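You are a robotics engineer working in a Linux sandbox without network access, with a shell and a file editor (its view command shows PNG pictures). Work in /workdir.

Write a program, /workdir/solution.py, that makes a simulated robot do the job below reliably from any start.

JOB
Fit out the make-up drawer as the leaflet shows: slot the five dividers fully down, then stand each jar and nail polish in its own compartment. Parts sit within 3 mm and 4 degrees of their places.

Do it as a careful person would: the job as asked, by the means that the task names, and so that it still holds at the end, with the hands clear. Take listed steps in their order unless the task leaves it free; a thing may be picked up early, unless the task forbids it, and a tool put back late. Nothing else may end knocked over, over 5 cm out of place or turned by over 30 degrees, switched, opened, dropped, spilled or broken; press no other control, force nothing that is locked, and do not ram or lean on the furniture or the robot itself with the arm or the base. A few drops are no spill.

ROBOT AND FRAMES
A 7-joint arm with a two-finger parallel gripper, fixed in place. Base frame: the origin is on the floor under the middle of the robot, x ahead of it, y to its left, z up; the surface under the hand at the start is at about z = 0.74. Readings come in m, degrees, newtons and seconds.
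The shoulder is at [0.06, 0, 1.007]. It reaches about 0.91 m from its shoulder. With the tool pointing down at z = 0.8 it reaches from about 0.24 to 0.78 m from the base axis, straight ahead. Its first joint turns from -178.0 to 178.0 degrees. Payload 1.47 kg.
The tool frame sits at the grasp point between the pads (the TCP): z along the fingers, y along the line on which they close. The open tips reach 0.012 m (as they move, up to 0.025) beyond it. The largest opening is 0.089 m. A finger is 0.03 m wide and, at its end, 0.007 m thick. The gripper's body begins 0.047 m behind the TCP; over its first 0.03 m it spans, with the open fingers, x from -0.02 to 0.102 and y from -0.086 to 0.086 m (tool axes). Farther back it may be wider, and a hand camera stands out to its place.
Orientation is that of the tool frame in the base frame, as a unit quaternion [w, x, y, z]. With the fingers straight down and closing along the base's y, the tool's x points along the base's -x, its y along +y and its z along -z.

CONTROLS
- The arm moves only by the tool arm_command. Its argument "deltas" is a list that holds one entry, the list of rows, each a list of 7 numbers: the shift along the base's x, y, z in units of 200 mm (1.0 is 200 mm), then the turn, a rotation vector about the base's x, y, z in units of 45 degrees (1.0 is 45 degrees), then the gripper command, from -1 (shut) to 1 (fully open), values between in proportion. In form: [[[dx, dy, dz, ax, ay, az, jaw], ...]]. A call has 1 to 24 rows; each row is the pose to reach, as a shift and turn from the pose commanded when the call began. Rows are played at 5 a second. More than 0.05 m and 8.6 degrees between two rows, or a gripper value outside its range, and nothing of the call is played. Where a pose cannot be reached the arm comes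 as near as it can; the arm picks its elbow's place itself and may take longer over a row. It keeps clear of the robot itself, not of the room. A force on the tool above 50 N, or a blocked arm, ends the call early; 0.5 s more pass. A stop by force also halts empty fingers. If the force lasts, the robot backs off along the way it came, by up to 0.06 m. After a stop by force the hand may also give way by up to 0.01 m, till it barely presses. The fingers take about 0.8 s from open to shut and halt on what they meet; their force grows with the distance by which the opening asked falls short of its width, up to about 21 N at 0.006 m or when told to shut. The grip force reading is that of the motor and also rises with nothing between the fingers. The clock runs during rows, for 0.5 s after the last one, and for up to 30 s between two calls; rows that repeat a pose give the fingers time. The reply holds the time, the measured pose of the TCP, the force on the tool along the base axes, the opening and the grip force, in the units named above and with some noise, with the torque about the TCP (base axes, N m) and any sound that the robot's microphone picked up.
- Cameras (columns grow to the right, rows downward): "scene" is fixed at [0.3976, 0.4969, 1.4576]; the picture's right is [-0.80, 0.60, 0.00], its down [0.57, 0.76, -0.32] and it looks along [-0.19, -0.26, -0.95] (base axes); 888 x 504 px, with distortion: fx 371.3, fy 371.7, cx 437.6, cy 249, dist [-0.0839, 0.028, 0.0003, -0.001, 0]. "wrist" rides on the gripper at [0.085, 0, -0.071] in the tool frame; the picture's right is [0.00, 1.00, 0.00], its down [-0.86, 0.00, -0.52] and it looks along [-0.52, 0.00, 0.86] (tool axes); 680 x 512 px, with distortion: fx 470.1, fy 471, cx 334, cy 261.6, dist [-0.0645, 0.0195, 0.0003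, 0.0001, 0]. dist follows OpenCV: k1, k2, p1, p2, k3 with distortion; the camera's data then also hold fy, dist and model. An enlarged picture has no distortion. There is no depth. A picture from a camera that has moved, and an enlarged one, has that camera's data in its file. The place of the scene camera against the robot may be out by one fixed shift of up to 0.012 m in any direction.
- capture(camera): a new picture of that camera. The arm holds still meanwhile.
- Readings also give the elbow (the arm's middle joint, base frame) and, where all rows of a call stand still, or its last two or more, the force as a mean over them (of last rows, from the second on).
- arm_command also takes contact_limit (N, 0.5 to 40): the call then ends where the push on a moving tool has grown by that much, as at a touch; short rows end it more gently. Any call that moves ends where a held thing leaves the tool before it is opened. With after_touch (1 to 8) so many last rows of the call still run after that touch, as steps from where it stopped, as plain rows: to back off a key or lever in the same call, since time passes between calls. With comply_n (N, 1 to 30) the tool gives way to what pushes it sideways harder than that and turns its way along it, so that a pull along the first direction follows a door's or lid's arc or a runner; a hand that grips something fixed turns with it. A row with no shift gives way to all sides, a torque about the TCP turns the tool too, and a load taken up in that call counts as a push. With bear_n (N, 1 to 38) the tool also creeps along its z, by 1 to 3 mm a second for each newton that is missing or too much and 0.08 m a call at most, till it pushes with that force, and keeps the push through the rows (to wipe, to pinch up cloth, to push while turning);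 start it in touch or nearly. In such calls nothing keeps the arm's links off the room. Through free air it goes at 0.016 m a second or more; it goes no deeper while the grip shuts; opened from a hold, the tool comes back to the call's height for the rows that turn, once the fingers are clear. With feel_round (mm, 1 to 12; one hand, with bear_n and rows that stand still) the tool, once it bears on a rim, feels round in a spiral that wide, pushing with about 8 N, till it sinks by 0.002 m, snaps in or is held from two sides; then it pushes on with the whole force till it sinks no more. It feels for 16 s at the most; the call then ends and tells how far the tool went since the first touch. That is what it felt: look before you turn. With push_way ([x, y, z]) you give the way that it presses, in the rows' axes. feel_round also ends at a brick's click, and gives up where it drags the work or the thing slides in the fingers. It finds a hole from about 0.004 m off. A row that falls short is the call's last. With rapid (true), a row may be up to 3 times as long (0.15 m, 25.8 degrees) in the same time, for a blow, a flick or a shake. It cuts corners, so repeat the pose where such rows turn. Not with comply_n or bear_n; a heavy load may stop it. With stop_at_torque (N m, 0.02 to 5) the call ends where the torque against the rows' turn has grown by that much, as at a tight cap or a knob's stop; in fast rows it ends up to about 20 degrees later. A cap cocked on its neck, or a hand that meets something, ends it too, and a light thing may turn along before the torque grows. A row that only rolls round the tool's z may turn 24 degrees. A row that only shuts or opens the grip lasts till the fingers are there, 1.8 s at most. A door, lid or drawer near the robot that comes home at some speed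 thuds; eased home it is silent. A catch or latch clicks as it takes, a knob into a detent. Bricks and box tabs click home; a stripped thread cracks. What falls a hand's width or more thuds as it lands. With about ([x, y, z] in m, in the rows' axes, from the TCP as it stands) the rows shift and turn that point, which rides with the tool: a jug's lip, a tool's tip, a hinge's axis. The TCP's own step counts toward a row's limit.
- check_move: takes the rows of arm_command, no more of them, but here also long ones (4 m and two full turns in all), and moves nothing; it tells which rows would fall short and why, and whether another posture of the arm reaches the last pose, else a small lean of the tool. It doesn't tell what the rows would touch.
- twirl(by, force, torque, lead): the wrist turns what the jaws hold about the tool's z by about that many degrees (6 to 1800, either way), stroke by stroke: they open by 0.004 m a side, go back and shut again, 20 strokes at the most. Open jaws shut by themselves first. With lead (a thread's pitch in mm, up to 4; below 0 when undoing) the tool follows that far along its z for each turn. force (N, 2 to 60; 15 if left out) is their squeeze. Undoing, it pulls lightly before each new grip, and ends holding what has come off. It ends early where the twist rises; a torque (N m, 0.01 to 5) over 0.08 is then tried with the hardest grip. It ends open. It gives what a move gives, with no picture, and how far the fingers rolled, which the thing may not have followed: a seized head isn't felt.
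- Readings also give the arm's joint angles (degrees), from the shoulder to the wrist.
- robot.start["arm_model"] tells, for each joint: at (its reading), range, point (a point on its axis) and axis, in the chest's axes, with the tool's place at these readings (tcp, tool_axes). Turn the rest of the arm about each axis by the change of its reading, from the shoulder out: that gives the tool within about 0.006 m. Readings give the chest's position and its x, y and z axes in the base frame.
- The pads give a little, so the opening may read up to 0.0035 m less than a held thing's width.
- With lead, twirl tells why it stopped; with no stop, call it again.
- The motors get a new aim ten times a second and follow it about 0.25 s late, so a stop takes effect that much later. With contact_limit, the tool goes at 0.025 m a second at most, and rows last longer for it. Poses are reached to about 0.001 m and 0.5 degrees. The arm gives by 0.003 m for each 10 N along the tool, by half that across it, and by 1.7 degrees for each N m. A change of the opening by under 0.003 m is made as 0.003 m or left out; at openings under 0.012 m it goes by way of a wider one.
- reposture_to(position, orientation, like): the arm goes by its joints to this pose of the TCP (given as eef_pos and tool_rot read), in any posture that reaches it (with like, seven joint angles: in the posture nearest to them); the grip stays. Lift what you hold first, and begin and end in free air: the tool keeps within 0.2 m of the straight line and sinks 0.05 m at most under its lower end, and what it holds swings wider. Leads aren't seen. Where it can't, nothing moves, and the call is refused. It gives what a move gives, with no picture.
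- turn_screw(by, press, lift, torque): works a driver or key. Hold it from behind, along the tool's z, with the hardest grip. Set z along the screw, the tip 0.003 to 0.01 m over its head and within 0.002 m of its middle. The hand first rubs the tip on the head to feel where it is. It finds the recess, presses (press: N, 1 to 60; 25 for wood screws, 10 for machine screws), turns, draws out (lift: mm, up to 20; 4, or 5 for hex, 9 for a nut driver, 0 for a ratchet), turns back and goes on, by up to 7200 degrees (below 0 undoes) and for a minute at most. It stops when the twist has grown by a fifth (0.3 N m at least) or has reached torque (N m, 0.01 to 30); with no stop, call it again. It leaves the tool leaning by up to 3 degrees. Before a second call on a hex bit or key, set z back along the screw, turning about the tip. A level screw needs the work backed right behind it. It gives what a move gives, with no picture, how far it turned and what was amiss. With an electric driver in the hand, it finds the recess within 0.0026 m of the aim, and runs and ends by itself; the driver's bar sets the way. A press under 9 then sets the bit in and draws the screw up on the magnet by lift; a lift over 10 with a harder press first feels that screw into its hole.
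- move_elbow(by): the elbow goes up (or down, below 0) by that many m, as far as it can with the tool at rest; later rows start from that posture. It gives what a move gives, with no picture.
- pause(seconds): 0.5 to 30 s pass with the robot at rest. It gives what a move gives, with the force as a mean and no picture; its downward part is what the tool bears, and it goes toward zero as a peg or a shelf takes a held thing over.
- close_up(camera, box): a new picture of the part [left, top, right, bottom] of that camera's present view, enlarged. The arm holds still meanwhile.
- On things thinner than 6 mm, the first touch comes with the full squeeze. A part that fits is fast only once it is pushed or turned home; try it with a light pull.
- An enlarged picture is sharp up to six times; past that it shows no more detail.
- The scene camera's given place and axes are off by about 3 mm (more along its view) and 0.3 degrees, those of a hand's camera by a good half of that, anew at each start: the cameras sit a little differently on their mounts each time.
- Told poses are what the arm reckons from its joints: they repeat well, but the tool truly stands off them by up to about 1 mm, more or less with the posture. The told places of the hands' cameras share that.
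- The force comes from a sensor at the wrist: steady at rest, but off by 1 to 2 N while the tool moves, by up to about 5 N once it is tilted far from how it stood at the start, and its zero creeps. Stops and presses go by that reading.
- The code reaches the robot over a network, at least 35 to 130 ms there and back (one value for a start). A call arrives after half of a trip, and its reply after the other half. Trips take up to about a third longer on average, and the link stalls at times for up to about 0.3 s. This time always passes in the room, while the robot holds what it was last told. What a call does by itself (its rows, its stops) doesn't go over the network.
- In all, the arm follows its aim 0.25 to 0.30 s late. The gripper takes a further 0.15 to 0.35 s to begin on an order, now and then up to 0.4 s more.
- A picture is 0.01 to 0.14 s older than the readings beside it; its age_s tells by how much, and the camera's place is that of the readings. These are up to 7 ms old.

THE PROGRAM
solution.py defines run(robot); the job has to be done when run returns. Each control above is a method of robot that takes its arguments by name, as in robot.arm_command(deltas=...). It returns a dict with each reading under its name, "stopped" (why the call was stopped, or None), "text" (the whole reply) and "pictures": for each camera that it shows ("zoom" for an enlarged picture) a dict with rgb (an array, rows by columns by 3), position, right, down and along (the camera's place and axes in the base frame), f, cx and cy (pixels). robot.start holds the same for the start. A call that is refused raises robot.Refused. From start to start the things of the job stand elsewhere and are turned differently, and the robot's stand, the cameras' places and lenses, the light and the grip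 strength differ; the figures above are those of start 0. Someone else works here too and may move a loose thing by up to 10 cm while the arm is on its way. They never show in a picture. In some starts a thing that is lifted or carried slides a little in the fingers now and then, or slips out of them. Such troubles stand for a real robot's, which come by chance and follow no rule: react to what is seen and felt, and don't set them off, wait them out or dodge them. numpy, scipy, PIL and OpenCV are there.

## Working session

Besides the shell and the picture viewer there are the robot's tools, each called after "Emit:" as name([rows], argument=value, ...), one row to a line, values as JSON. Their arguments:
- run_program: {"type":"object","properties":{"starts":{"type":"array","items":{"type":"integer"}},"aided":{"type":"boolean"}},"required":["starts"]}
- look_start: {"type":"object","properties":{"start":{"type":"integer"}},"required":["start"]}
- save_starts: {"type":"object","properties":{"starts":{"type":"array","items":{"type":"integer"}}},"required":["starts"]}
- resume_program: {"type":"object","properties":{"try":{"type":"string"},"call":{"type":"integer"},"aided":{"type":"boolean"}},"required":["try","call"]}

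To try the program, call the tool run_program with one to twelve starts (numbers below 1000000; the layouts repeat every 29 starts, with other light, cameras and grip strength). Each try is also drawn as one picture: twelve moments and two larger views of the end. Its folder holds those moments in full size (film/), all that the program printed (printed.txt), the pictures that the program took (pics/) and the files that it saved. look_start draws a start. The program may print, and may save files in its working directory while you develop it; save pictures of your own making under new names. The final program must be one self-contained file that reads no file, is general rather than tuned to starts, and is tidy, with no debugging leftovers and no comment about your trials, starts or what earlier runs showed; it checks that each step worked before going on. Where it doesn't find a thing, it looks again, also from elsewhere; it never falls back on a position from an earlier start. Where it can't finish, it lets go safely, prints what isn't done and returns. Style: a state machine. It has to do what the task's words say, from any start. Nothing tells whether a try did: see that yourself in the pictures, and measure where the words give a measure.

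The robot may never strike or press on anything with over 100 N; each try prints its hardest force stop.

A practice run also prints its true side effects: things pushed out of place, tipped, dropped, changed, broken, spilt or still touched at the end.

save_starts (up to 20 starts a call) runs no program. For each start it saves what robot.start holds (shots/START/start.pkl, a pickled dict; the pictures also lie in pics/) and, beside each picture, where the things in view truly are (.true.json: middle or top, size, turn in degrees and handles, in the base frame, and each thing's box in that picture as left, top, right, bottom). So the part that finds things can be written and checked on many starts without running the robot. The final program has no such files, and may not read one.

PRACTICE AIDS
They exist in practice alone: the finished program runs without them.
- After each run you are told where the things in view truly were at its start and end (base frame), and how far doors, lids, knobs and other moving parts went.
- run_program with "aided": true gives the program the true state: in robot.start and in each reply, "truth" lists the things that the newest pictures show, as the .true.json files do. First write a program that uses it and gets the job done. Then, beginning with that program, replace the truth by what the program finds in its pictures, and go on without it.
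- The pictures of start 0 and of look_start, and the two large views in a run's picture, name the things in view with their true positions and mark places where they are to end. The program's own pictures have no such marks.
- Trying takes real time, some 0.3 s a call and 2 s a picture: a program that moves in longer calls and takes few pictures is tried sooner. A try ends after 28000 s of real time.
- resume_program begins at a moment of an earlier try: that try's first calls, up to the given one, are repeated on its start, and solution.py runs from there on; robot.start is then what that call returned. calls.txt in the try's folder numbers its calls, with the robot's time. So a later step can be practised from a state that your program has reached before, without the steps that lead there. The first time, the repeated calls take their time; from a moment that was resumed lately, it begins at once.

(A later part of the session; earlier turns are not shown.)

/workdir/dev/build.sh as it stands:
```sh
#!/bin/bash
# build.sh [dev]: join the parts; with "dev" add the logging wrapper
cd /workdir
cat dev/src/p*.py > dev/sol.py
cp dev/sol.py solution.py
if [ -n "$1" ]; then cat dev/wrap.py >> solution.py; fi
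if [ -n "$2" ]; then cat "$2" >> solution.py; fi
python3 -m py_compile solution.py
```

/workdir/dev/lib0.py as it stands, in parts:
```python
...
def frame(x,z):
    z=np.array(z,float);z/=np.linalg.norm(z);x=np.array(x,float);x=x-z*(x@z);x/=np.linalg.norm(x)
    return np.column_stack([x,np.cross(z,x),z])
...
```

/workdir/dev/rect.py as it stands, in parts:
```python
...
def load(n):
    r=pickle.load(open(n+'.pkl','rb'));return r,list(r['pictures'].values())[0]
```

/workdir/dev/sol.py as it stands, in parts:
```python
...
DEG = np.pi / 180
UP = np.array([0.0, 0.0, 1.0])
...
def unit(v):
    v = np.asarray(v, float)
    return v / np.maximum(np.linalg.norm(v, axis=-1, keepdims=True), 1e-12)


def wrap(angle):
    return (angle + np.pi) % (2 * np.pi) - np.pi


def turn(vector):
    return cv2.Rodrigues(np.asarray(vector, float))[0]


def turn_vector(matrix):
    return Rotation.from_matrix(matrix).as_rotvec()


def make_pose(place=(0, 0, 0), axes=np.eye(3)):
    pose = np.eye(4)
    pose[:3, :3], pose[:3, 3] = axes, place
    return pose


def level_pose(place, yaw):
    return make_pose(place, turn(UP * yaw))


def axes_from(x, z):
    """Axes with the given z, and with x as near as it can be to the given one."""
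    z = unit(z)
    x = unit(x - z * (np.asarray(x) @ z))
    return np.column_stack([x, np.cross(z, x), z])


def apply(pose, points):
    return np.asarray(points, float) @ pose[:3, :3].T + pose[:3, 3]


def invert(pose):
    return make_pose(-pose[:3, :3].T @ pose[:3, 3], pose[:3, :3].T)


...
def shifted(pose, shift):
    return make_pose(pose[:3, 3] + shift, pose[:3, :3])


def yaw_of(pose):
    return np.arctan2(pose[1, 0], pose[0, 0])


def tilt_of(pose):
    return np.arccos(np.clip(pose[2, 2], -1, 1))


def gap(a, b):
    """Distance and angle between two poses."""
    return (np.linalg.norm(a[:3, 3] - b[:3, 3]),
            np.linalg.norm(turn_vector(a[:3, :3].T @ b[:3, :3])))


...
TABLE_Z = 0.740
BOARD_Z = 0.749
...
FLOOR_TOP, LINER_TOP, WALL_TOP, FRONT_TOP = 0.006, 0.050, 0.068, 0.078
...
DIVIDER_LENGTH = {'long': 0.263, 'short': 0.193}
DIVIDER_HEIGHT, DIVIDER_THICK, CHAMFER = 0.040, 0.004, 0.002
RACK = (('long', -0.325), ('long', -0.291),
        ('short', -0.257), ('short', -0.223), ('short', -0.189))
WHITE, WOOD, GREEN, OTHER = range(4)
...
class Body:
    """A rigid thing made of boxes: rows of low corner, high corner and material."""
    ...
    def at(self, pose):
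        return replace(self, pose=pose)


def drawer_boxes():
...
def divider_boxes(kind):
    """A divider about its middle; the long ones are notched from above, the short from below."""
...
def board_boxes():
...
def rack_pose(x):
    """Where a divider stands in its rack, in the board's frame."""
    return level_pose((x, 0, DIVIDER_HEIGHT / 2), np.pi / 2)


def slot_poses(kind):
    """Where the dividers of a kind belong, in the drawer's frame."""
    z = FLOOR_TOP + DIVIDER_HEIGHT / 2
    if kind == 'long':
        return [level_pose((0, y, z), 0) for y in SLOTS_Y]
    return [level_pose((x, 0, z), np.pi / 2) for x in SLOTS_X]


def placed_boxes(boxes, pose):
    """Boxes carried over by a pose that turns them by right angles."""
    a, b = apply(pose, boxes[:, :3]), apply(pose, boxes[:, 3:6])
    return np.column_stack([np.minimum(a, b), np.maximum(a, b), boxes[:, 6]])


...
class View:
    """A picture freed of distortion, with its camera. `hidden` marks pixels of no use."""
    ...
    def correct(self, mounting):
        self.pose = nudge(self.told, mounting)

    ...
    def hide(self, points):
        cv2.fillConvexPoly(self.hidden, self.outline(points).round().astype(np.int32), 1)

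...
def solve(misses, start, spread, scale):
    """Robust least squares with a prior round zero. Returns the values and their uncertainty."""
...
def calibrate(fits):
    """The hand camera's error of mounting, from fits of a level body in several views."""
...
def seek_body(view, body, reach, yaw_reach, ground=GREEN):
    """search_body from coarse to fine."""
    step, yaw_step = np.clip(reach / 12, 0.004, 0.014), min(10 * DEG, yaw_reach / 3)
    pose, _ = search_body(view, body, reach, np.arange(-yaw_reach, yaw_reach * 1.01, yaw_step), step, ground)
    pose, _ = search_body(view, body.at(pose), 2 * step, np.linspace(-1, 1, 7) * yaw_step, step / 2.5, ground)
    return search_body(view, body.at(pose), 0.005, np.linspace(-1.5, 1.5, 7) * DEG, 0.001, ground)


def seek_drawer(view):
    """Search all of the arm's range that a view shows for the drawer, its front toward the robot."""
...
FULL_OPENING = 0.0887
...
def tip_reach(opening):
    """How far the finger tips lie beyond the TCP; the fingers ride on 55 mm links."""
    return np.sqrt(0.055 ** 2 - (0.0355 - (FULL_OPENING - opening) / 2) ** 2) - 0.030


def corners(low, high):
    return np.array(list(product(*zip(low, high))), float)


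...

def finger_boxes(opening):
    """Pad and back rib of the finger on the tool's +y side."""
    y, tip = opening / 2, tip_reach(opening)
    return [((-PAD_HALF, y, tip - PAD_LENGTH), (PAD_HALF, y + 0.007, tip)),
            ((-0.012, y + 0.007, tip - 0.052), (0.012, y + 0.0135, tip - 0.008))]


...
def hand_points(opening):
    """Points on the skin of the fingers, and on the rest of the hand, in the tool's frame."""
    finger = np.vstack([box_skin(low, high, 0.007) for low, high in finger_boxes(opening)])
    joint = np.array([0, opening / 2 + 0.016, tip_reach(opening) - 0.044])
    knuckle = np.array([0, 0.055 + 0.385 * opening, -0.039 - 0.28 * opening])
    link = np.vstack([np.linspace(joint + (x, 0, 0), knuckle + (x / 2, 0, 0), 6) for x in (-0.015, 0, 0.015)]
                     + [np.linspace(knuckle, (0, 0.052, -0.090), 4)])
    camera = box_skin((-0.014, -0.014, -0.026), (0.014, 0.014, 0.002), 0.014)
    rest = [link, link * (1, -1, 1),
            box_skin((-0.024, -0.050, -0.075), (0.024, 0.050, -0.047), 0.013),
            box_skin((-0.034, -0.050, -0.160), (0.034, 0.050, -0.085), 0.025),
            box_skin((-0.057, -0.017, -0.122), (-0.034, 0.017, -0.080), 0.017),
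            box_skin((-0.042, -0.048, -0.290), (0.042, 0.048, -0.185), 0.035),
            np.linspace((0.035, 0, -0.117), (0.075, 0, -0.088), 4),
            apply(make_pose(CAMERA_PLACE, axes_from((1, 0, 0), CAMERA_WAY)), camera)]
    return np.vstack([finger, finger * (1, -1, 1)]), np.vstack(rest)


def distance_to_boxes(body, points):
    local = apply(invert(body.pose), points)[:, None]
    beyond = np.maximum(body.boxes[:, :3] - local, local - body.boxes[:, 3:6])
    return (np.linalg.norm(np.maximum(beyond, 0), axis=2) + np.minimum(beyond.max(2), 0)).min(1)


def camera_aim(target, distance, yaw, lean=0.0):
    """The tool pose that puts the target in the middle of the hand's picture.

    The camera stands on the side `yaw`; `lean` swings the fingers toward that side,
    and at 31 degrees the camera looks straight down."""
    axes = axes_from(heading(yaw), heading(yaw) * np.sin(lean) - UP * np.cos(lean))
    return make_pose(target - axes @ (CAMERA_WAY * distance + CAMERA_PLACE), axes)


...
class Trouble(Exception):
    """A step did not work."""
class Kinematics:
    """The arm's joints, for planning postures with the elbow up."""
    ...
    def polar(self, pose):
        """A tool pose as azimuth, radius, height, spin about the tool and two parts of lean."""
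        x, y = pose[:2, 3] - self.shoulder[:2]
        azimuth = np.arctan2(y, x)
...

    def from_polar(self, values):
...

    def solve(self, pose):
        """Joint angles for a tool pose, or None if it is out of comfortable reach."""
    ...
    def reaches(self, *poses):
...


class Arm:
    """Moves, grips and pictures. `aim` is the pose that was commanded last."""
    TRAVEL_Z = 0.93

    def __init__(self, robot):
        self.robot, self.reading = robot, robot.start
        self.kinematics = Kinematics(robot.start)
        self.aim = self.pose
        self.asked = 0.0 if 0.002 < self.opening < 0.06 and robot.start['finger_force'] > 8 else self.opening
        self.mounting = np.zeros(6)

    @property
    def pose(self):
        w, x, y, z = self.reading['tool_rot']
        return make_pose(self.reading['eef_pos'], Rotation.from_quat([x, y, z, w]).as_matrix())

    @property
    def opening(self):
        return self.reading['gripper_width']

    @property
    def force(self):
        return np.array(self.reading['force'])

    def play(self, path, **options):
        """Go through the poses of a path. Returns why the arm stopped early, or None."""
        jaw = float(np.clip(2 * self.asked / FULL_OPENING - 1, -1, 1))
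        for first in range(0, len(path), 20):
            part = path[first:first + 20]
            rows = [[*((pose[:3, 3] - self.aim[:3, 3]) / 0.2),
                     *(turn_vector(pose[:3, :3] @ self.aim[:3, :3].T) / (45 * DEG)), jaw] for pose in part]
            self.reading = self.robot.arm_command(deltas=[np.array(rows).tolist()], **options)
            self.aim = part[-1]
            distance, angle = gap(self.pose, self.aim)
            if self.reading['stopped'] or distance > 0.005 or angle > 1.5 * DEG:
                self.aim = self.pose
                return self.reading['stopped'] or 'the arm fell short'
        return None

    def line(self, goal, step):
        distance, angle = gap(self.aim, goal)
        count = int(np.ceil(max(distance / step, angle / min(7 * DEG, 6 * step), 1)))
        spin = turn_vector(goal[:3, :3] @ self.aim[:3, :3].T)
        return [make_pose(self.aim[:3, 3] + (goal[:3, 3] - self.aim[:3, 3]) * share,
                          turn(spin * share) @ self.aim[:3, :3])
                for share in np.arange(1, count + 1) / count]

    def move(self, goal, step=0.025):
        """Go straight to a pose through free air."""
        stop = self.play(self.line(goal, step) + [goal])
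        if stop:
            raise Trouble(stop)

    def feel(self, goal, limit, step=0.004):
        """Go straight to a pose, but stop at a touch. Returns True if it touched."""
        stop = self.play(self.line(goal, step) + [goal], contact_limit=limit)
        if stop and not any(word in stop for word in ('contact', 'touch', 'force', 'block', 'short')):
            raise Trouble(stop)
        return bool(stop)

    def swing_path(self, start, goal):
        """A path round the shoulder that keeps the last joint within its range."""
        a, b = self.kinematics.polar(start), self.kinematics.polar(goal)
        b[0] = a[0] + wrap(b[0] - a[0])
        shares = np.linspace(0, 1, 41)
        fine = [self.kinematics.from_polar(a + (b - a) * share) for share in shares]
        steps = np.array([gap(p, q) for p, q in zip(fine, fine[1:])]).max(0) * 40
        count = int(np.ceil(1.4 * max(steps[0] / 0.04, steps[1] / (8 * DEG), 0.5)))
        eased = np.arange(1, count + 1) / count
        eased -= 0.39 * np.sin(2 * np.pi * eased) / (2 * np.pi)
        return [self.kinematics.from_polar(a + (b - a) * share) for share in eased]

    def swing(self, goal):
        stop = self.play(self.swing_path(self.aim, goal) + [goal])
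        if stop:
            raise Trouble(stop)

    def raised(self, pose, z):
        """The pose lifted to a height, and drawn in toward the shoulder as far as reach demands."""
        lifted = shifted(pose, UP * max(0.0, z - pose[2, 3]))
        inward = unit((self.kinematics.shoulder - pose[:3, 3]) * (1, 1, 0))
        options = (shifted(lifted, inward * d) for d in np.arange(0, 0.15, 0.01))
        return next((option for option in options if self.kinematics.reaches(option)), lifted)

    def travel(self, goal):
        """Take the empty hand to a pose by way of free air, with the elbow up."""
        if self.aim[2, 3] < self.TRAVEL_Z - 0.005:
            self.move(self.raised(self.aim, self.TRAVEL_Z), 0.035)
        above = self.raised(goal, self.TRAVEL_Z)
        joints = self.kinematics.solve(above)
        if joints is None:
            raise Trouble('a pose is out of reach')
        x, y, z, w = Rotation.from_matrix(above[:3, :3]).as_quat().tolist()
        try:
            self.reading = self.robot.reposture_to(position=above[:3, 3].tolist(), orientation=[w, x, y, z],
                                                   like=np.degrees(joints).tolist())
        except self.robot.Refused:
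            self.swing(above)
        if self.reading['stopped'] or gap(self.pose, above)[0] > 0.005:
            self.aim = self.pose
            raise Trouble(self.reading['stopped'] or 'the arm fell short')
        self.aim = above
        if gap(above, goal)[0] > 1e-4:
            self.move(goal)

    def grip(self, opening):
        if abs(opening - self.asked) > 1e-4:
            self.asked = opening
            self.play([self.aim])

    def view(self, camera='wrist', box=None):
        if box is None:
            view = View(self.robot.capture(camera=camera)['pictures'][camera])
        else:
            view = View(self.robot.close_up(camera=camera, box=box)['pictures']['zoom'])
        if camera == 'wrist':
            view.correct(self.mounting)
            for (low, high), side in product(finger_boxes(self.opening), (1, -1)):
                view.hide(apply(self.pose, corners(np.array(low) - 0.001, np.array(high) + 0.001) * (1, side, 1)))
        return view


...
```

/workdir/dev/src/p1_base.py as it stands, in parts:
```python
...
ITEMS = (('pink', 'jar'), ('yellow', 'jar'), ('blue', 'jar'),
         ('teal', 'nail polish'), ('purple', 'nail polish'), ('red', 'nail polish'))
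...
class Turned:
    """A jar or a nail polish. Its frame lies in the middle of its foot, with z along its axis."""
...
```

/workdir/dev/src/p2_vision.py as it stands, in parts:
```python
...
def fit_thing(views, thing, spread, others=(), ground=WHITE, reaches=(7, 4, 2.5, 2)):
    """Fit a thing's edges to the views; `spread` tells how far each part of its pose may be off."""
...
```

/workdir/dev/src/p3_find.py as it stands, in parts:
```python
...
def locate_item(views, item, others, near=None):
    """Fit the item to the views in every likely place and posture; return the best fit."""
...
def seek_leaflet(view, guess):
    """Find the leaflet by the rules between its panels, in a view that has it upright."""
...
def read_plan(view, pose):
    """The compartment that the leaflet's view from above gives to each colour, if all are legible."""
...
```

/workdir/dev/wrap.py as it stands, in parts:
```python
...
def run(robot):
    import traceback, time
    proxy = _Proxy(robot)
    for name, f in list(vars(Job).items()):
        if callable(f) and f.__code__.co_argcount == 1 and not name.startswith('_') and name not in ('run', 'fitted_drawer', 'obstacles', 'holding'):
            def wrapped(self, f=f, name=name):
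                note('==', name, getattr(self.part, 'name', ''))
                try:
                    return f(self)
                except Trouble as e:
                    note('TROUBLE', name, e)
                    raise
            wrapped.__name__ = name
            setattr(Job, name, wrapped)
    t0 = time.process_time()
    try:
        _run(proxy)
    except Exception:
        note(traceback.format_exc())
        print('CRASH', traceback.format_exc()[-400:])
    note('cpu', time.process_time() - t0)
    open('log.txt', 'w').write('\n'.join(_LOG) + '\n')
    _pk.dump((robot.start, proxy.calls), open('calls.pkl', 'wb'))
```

```bash
cd /workdir; python3 - <<'E'
s=open('dev/src/p4_arm.py').read()
a=s.index('def corners'); b=s.index('def finger_boxes'); s=s[:a]+s[b:]
a=s.index('def distance_to_boxes'); b=s.index('def camera_aim'); s=s[:a]+'''def clearance(tool, opening, things):
    """The least distance of the hand from the things and from the table."""
    points = apply(tool, hand_points(round(opening, 3)))
    least = points[:, 2].min() - TABLE_Z
    for thing in things:
        if least > 0:
            least = min(least, thing.distance(points))
    return least


'''+s[b:]
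s=s.replace('''    """Points on the skin of the fingers, and on the rest of the hand, in the tool's frame."""''','''    """Points on the skin of the hand, in the tool's frame."""''')
s=s.replace("return np.vstack([finger, finger * (1, -1, 1)]), np.vstack(rest)","return np.vstack([finger, finger * (1, -1, 1), *rest])")
a=s.index('class Arm:')
s=s[:a]+'''class Arm:
    """Moves, grips and pictures. `aim` is the pose that was commanded last."""
    TRAVEL_Z = 0.93

    def __init__(self, robot):
        self.robot, self.reading = robot, robot.start
        self.kinematics = Kinematics(robot.start)
        self.aim = self.pose
        self.asked = 0.0 if robot.start['finger_force'] > 8 else self.opening
        self.mounting = np.zeros(6)
        self.free_radius = 0.62

    @property
    def pose(self):
        w, x, y, z = self.reading['tool_rot']
        return make_pose(self.reading['eef_pos'], Rotation.from_quat([x, y, z, w]).as_matrix())

    @property
    def opening(self):
        return self.reading['gripper_width']

    @property
    def holding(self):
        return self.asked == 0 and self.opening > 0.0015

    @property
    def wrench(self):
        return np.array([self.reading['force'], self.reading['torque']])

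    def play(self, path, **options):
        """Go through the poses of a path. Returns why the arm stopped early, or None."""
        jaw = float(np.clip(2 * self.asked / FULL_OPENING - 1, -1, 1))
        for first in range(0, len(path), 20):
            part = path[first:first + 20]
            rows = [[*((pose[:3, 3] - self.aim[:3, 3]) / 0.2),
                     *(turn_vector(pose[:3, :3] @ self.aim[:3, :3].T) / (45 * DEG)), jaw] for pose in part]
            self.reading = self.robot.arm_command(deltas=[np.array(rows).tolist()], **options)
            self.aim = part[-1]
            distance, angle = gap(self.pose, self.aim)
            if self.reading['stopped'] or distance > 0.006 or angle > 2 * DEG:
                self.aim = self.pose
                return self.reading['stopped'] or 'the arm fell short'
        return None

    def follow(self, path):
        stop = self.play(path)
        if stop:
            raise Trouble(stop)

    def line(self, goal, step):
        distance, angle = gap(self.aim, goal)
        count = int(np.ceil(max(distance / step, angle / min(7 * DEG, 6 * step), 1)))
        spin = turn_vector(goal[:3, :3] @ self.aim[:3, :3].T)
        return [make_pose(self.aim[:3, 3] + (goal[:3, 3] - self.aim[:3, 3]) * share,
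                          turn(spin * share) @ self.aim[:3, :3])
                for share in np.arange(1, count + 1) / count]

    def move(self, goal, step=0.025):
        """Go straight to a pose through free air."""
        if max(gap(self.aim, goal)) > 1e-4:
            self.follow(self.line(goal, step) + [goal])

    def settle(self, goal):
        """Go slowly to a pose and stand there for a steady reading of the force."""
        self.follow(self.line(goal, 0.003) + [goal] * 3)

    def true_up(self, goal):
        """Go to a pose, then take out what the arm misses it by."""
        self.move(goal, 0.01)
        self.aim = self.pose
        self.settle(goal)

    def feel(self, goal, limit, step=0.003):
        """Go straight to a pose, but stop at a touch. Returns True if it touched."""
        stop = self.play(self.line(goal, step) + [goal], contact_limit=limit)
        if stop and 'left the tool' in stop:
            raise Trouble(stop)
        return bool(stop)

    def swing(self, goal):
        """Go round the shoulder, keeping the last joint within its range."""
        a, b = self.kinematics.polar(self.aim), self.kinematics.polar(goal)
        b[0] = a[0] + wrap(b[0] - a[0])
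        fine = [self.kinematics.from_polar(a + (b - a) * share) for share in np.linspace(0, 1, 41)]
        distance, angle = np.array([gap(p, q) for p, q in zip(fine, fine[1:])]).max(0) * 40
        count = int(np.ceil(1.4 * max(distance / 0.035, angle / (8 * DEG), 0.5)))
        eased = np.arange(1, count + 1) / count
        eased -= 0.39 * np.sin(2 * np.pi * eased) / (2 * np.pi)
        self.follow([self.kinematics.from_polar(a + (b - a) * share) for share in eased] + [goal])

    def raised(self, pose, z, radius=np.inf):
        """The pose lifted to a height, and drawn in to a radius or as far as reach demands."""
        lifted = shifted(pose, UP * max(0.0, z - pose[2, 3]))
        inward = unit(-pose[:3, 3] * (1, 1, 0))
        least = max(0.0, np.hypot(*pose[:2, 3]) - radius - max(0.0, lifted[2, 3] - self.TRAVEL_Z) / 2)
        options = (shifted(lifted, inward * (least + d)) for d in np.arange(0, 0.15, 0.01))
        return next((option for option in options if self.kinematics.reaches(option)), lifted)

    def travel(self, goal):
        """Take the empty hand to a pose by way of free air, with the elbow up."""
        above = self.raised(goal, self.TRAVEL_Z, self.free_radius)
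        joints = self.kinematics.solve(above)
        if joints is None:
            raise Trouble('a pose is out of reach')
        self.move(self.raised(self.aim, self.TRAVEL_Z), 0.035)
        self.move(self.raised(self.aim, self.TRAVEL_Z, self.free_radius), 0.035)
        x, y, z, w = Rotation.from_matrix(above[:3, :3]).as_quat().tolist()
        try:
            self.reading = self.robot.reposture_to(position=above[:3, 3].tolist(), orientation=[w, x, y, z],
                                                   like=np.degrees(joints).tolist())
        except self.robot.Refused:
            self.swing(above)
        if self.reading['stopped'] or gap(self.pose, above)[0] > 0.006:
            self.aim = self.pose
            raise Trouble(self.reading['stopped'] or 'the arm fell short')
        self.aim = above
        self.move(self.raised(goal, self.TRAVEL_Z), 0.035)
        self.move(goal)

    def carry(self, goal, z, overhang):
        """Take a held thing, which sticks out by `overhang`, to a pose by way of the height z."""
        self.move(self.raised(self.aim, z), 0.015)
        self.move(self.raised(self.aim, z, self.free_radius - overhang))
        self.swing(self.raised(goal, z, self.free_radius - overhang))
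        self.move(self.raised(goal, z))
        self.move(goal, 0.015)

    def grip(self, opening):
        if abs(opening - self.asked) > 1e-4:
            self.asked = opening
            self.play([self.aim])

    def view(self, camera='wrist'):
        view = View(self.robot.capture(camera=camera)['pictures'][camera])
        if camera == 'wrist':
            view.correct(self.mounting)
            for (low, high), side in product(finger_boxes(self.opening), (1, -1)):
                view.hide(apply(self.pose, corners(np.subtract(low, 0.001), np.add(high, 0.001)) * (1, side, 1)))
        return view
'''
open('dev/src/p4_arm.py','w').write(s)
E
cat > dev/src/p7_job.py <<'E'


# ---------------------------------------------------------------- the job

LEVEL = (0.02, 0.02, 0.0005, 0.1 * DEG, 0.1 * DEG, 3 * DEG)
LOOSE = (0.02, 0.02, 0.004, 0.5 * DEG, 0.5 * DEG, 3 * DEG)
IN_RACK = (0.01, 0.005, 0.0005, 0.2 * DEG, 0.1 * DEG, 2 * DEG)
IN_SLOT = (0.0005, 0.0003, 0.01, 0.5 * DEG, 3 * DEG, 0.1 * DEG)
HALF_TURN = level_pose((0, 0, 0), np.pi)
WIDE = (14, 8, 4, 2.5, 2)

# Heights over its seat (mm) at which a divider is felt on its way down: closely spaced
# where it enters the walls, the slots and the notches.
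DESCENT = {'long': (65, 62.5, 60.5, 58.5, 53, 46, 43.5, 41.5, 39, 32, 24, 15, 7),
           'short': (75, 72.5, 70.5, 68.5, 64, 61.5, 59, 53, 46, 43.5, 41.5, 39, 31, 22, 19.5, 17, 12, 7)}


@dataclass(eq=False)
class Part:
    """A divider or an item: its model, and its place in the drawer's frame."""
    name: str
    kind: str
    model: object
    place: np.ndarray = None
    done: bool = False
    tries: int = 0


def dead_band(value, width):
    return np.sign(value) * np.maximum(abs(value) - width, 0)


class Job:
    def __init__(self, robot):
        self.arm = Arm(robot)
        self.kinematics = self.arm.kinematics
        self.drawer = self.board = None
        self.leaflets, self.dividers, self.items = [], [], []
        self.part = self.hold = None

    def run(self):
        state = self.find_drawer
        while state:
            try:
                state = state()
            except Trouble:
                state = self.recover

    # -- what is known of the scene

    def fitted_drawer(self):
        """The drawer with the dividers that are in it."""
        boxes = [placed_boxes(d.model.boxes, d.place) for d in self.dividers if d.done]
        return Body(np.vstack([self.drawer.boxes, *boxes]), self.drawer.pose)

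    def surroundings(self, but=None):
        """All things that have been found, apart from the drawer and its dividers."""
        parts = [d for d in self.dividers if not d.done] + self.items
        things = [p.model for p in parts if p is not but and p.model.pose is not None]
        return [thing for thing in (self.board, *self.leaflets, *things) if thing]

    def scene(self, but=None):
        return [self.fitted_drawer(), *self.surroundings(but)]

    def in_drawer(self, x, y, z):
        return apply(self.drawer.pose, (x, y, z))

    @property
    def back(self):
        """The direction from the drawer's front to its back."""
        return yaw_of(self.drawer.pose) + np.pi / 2

    # -- looking

    def look(self, target, distance, yaw, lean=0.0):
        """A picture of the target from the hand, which leans further out if it has to."""
        for more in np.arange(0, 46, 5) * DEG:
            pose = camera_aim(target, distance, yaw, lean + more)
            if self.kinematics.reaches(pose) and clearance(pose, FULL_OPENING, self.scene()) > 0.02:
                self.arm.travel(pose)
                self.arm.grip(FULL_OPENING)
                return self.arm.view()
        raise Trouble('no pose to look from')

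    def track_drawer(self, view, spread=LEVEL):
        """Fit the drawer in a view, searching for it if it has been moved."""
        ground = WHITE if self.board else GREEN
        drawer, others = self.fitted_drawer(), self.surroundings()
        fit = fit_thing([view], drawer, spread, others, ground)
        if fit.support < 0.7:
            pose, _ = seek_body(view, drawer, 0.12, 24 * DEG)
            fit = max(fit, fit_thing([view], drawer.at(pose), spread, others, ground, WIDE), key=lambda f: f.count)
        note('drawer', fit)
        if fit.support < 0.55 or fit.count < 50:
            raise Trouble('the drawer is not seen')
        self.drawer.pose = level_pose((*fit.pose[:2, 3], BOARD_Z), yaw_of(fit.pose))
        return fit

    # -- states: getting to know the scene

    def find_drawer(self):
        pose, score = seek_drawer(View(self.arm.robot.start['pictures']['scene']))
        self.drawer = Body(drawer_boxes(), pose)
        view = self.look(self.in_drawer(0, 0.02, 0), 0.45, self.back, 31 * DEG)
        self.drawer.pose, score = seek_body(view, self.drawer, 0.12, 24 * DEG)
        self.fits = [self.track_drawer(view, LOOSE)]
        return self.calibrate_camera

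    def calibrate_camera(self):
        fits = self.fits
        for side in (np.pi / 2, -np.pi / 2, 0):
            view = self.look(self.in_drawer(0, 0, 0.02), 0.29, self.back + side, 10 * DEG)
            fits.append(self.track_drawer(view, LOOSE))
        self.arm.mounting = calibrate(fits)
        note('mounting', self.arm.mounting)
        self.track_drawer(view)
        return self.read_leaflet

    def read_leaflet(self):
        view = self.look(self.in_drawer(0, 0.27, 0.07), 0.47, self.back, 62 * DEG)
        pose, score = seek_leaflet(view, self.drawer.pose @ level_pose((0, 0.24, TABLE_Z - BOARD_Z), 0))
        self.plan = read_plan(view, pose)
        note('leaflet', pose, score, self.plan)
        self.leaflets = [Body(np.array([(-0.21, 0, -0.1, 0.21, 0.3, 0, OTHER)]), pose @ CARD)]
        self.arm.free_radius = pose[:3, 3] @ pose[:3, 1] - 0.07
        return self.survey

    def survey(self):
        views = [self.look(self.in_drawer(x, 0.02, 0), 0.47, self.back, 31 * DEG) for x in (0.26, -0.24)]
        rack = [placed_boxes(divider_boxes(kind), rack_pose(x)) for kind, x in RACK]
        board = Body(np.vstack([board_boxes(), *rack]), self.drawer.pose)
        pose, score = seek_body(views[1], board, 0.14, 24 * DEG, WHITE)
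        fit = fit_thing(views, board.at(pose), LEVEL, [self.drawer], WHITE, WIDE)
        note('board', fit)
        self.board = Body(board_boxes(), level_pose((*fit.pose[:2, 3], BOARD_Z), yaw_of(fit.pose)))
        self.dividers = [Part(f'{kind} divider', kind, Body(divider_boxes(kind), self.board.pose @ rack_pose(x)))
                         for kind, x in RACK]
        return self.next_part

    def next_part(self):
        self.part = next((d for d in self.dividers if not d.done), None)
        return self.find_divider if self.part else None

    def recover(self):
        self.part.tries += 1
        if self.part.tries > 3 or self.arm.holding:
            return None
        self.arm.move(self.arm.raised(self.arm.aim, Arm.TRAVEL_Z))
        return self.find_divider

    # -- states: dividers

    def find_divider(self):
        part = self.part
        pose = part.model.pose
        view = self.look(pose[:3, 3] + UP * 0.02, 0.29, yaw_of(pose), 31 * DEG)
        fit = fit_thing([view], part.model, IN_RACK, self.scene(part))
        note('divider', fit)
        if fit.support < 0.7:
            note('LOST')
            self.look(pose[:3, 3], 0.45, yaw_of(pose), 31 * DEG)
            self.look(self.in_drawer(0, 0, 0), 0.45, self.back, 31 * DEG)
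            return None
        part.model.pose = level_pose((*fit.pose[:2, 3], BOARD_Z + DIVIDER_HEIGHT / 2), yaw_of(fit.pose))
        return self.pick_divider

    def pick_divider(self):
        part, arm = self.part, self.arm
        for lean in np.arange(0, 41, 4) * DEG:
            axes = axes_from((1, 0, 0), (np.sin(lean), 0, -np.cos(lean)))
            grasp = make_pose((0.012 * np.tan(lean), 0, 0) - axes[:, 2] * tip_reach(DIVIDER_THICK), axes)
            tool = part.model.pose @ grasp
            if self.kinematics.reaches(tool, shifted(tool, UP * 0.06)):
                break
        note('lean', lean / DEG)
        arm.travel(shifted(tool, UP * 0.06))
        arm.grip(0.018)
        arm.true_up(shifted(tool, UP * 0.035))
        fit = fit_thing([arm.view()], part.model, (0.0002, *IN_RACK[1:]), self.scene(part), reaches=WIDE)
        note('hover', fit)
        if arm.feel(tool, 6, 0.004):
            raise Trouble('the fingers met something')
        arm.grip(0.0)
        note('gripped', arm.reading)
        if not arm.holding:
            raise Trouble('nothing is between the fingers')
        self.hold = invert(grasp)
        arm.move(shifted(tool, UP * 0.02), 0.007)
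        arm.move(shifted(tool, UP * 0.06), 0.015)
        return self.carry_divider

    def carry_divider(self):
        part, arm = self.part, self.arm
        taken = [d.place[:3, 3] for d in self.dividers if d.done and d.kind == part.kind]
        slot = next(s for s in slot_poses(part.kind) if not any(np.allclose(s[:3, 3], t) for t in taken))
        options = []
        for place in (slot, slot @ HALF_TURN):
            tool = self.drawer.pose @ place @ invert(self.hold)
            if self.kinematics.reaches(tool, shifted(tool, UP * 0.09)):
                options.append((abs(self.kinematics.polar(tool)[3]), place))
        part.place = min(options, key=lambda o: o[0])[1]
        hover = shifted(self.drawer.pose @ part.place @ invert(self.hold), UP * 0.09)
        arm.carry(hover, hover[2, 3], 0.06)
        return self.slot_divider

    def slot_divider(self):
        part, arm = self.part, self.arm
        for _ in range(4):
            part.model.pose = arm.pose @ self.hold
            view = arm.view()
            self.track_drawer(view)
            fit = fit_thing([view], part.model, (0.0002, 0.0005, 0.004, 0.3 * DEG, 4 * DEG, 0.5 * DEG), self.scene(part))
            note('in hand', fit, np.r_[(invert(part.model.pose) @ fit.pose)[:3, 3], turn_vector((invert(part.model.pose) @ fit.pose)[:3, :3])])
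            seat = self.drawer.pose @ part.place
            if np.linalg.norm((seat[:3, 3] - part.model.pose[:3, 3])[:2]) < 0.004:
                break
            arm.move(shifted(seat @ invert(self.hold), UP * 0.09))
        half = DIVIDER_LENGTH[part.kind] / 2
        heights = [h / 1000 for h in DESCENT[part.kind]]
        arm.true_up(shifted(seat @ invert(self.hold), UP * (heights[0] + 0.006)))
        zero, snags = arm.wrench, 0
        while heights:
            arm.settle(shifted(seat @ invert(self.hold), UP * heights[0]))
            force, torque = (arm.wrench - zero) @ seat[:3, :3]
            torque += np.cross(invert(self.hold)[:3, 3] + UP * DIVIDER_HEIGHT / 2, force)
            snagged = force[2] > 5 or (force[2] > 0.8 and abs(torque[1]) > 0.11)
            give = 0.0003 * dead_band(force[:2], 0.5)
            if snagged:
                if abs(force[:2]).max() > 0.6:
                    give = 0.0007 * unit(give)
                elif heights[0] > LINER_TOP:
                    give = np.array([0.0012 * np.sign(torque[1]), 0])
                snags += 1
                if snags > 12:
                    raise Trouble('the divider does not go in')
            note('h', heights[0] * 1e3, force.round(1), torque.round(2), (give * 1e3).round(1), 'SNAG' * int(snagged))
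            seat = seat @ level_pose((*give.clip(-0.0012, 0.0012), 0), 0.0003 * dead_band(torque[2], 0.05) / half ** 2)
            if not snagged:
                heights.pop(0)
        arm.feel(shifted(seat @ invert(self.hold), -UP * 0.006), 7, 0.002)
        note('seated', ((arm.pose @ self.hold)[2, 3] - seat[2, 3]) * 1e3, arm.reading, (invert(self.drawer.pose @ part.place) @ seat)[:3, 3] * 1e3)
        arm.grip(0.014)
        arm.move(shifted(arm.aim, UP * 0.06))
        return self.check_divider

    def check_divider(self):
        part = self.part
        part.model.pose = self.drawer.pose @ part.place
        view = self.look(part.model.pose[:3, 3], 0.3, self.back + (0 if part.kind == 'long' else np.pi / 2), -5 * DEG)
        self.track_drawer(view)
        part.model.pose = self.drawer.pose @ part.place
        fit = fit_thing([view], part.model, IN_SLOT, self.scene(part), reaches=WIDE)
        note('check', fit, part.model.pose)
        part.done = True
        return self.next_part


def note(*what):
    pass


def run(robot):
    Job(robot).run()
E
cat > dev/x2.py <<'E'


# data collection: close views of each item, by the true places
def _collect(job, robot):
    T = {}
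    for n, k, r in robot.calls:
        if isinstance(r, dict):
            for t in r.get('truth', []):
                T[t['name']] = t
    note('COLLECT')
    job.look(job.in_drawer(0.2, -0.06, 0), 0.45, job.back - np.pi / 2, 31 * DEG)
    try:
        job.look(job.in_drawer(0.42, 0.27, 0.07), 0.47, job.back, 62 * DEG)
    except Trouble as e:
        note('no second leaflet view', e)
    for n, k, r in robot.calls:
        if isinstance(r, dict):
            for t in r.get('truth', []):
                T[t['name']] = t
    for colour, kind in ITEMS:
        t = T.get(colour + ' ' + kind)
        if t is None:
            note('unseen', colour)
            continue
        c = np.array(t['centre'])
        az = np.arctan2(c[1], c[0] - 0.06)
        for d in (-50, 50):
            try:
                job.look(c, 0.27, az + d * DEG, 0)
                note('ITEMVIEW', colour)
            except Trouble as e:
                note('no view', colour, e)


def _run(robot):
    job = Job(robot)
    job.run()
    if not job.arm.holding:
        _collect(job, robot)
E
sed -i "s/name not in ('run', 'fitted_drawer', 'obstacles', 'holding')/name not in ('run', 'fitted_drawer', 'obstacles', 'holding', 'scene', 'surroundings')/" dev/wrap.py
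dev/build.sh dev dev/x2.py
cat > dev/t3.py <<'E'
import sys,pickle,cv2,time; sys.path.insert(0,'dev')
from sol import *
d=pickle.load(open('runs/006_start2/leaf.pkl','rb'))
v=View(d['pictures']['wrist'])
t=[t for t in d['truth'] if 'leaflet' in t['name']][0]
true=level_pose((*t['centre'][:2],TABLE_Z),t['yaw']*DEG)@level_pose((0,-0.0965,0),0)
t0=time.time();pose,sc=seek_leaflet(v,true@level_pose((0.04,0.03,0),5*DEG));print(time.time()-t0,sc,(invert(true)@pose)[:3,3],yaw_of(invert(true)@pose)/DEG,read_plan(v,pose))
for f in ('yel','items'):
  d=pickle.load(open('runs/006_start2/%s.pkl'%f,'rb'));vs=[View(pickle.load(open('runs/006_start2/%s.pkl'%g,'rb'))['pictures']['wrist']) for g in (f,'red2')]
  for c,k in ITEMS:
    t0=time.time();fit=locate_item(vs,Turned(c,k,None),[])
    print(c,fit.support,fit.count,None if fit.pose is None else (apply(fit.pose,UP*(.028 if k=='jar' else .0305)).round(4),tilt_of(fit.pose)/DEG),[t['centre'] for t in d['truth'] if t['name']==c+' '+k],time.time()-t0)
E
python3 dev/t3.py
```

```text
0.5071721076965332 0.4883100390434265 [0.00115174 0.0078457  0.        ] 0.3999999999999961 None
pink 0.6851851851851852 74 (array([0.6026, 0.3071, 0.7765]), np.float64(1.8410386777858991)) [[0.604, 0.308, 0.777]] 0.2781689167022705
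yellow 0.5666666666666667 68 (array([0.4802, 0.2507, 0.7762]), np.float64(1.4835719297989158)) [[0.481, 0.252, 0.777]] 0.19383549690246582
blue 0.0 0 None [[0.381, 0.091, 0.777]] 0.013247251510620117
teal 0.8727272727272727 48 (array([0.3443, 0.182 , 0.764 ]), np.float64(2.7156192002337023)) [[0.364, 0.178, 0.779]] 0.0392460823059082
purple 0.4574468085106383 43 (array([0.5257, 0.4597, 0.7359]), np.float64(141.30991374243663)) [[0.521, 0.441, 0.779]] 0.41139698028564453
red 0.6 96 (array([0.4717, 0.3539, 0.7797]), np.float64(2.1050586187092217)) [[0.472, 0.355, 0.779]] 0.39017748832702637
pink 0.95 114 (array([0.6044, 0.3074, 0.7751]), np.float64(1.0952777433805991)) [[0.604, 0.308, 0.777]] 0.05865931510925293
yellow 0.675 81 (array([0.4814, 0.253 , 0.7859]), np.float64(3.884185355942811)) [[0.481, 0.252, 0.777]] 0.21846222877502441
blue 1.0 53 (array([0.3778, 0.0848, 0.7601]), np.float64(2.262059698145578)) [[0.381, 0.091, 0.777]] 0.047597408294677734
teal 1.0 34 (array([0.3593, 0.1639, 0.7395]), np.float64(143.14424555150237)) [[0.364, 0.178, 0.779]] 0.2110309600830078
purple 0.6130952380952381 103 (array([0.5214, 0.4401, 0.7686]), np.float64(20.693663596484978)) [[0.521, 0.441, 0.779]] 0.42211294174194336
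red 0.7142857142857143 120 (array([0.4719, 0.3535, 0.7782]), np.float64(5.2373728571182365)) [[0.472, 0.355, 0.779]] 0.3913109302520752
```

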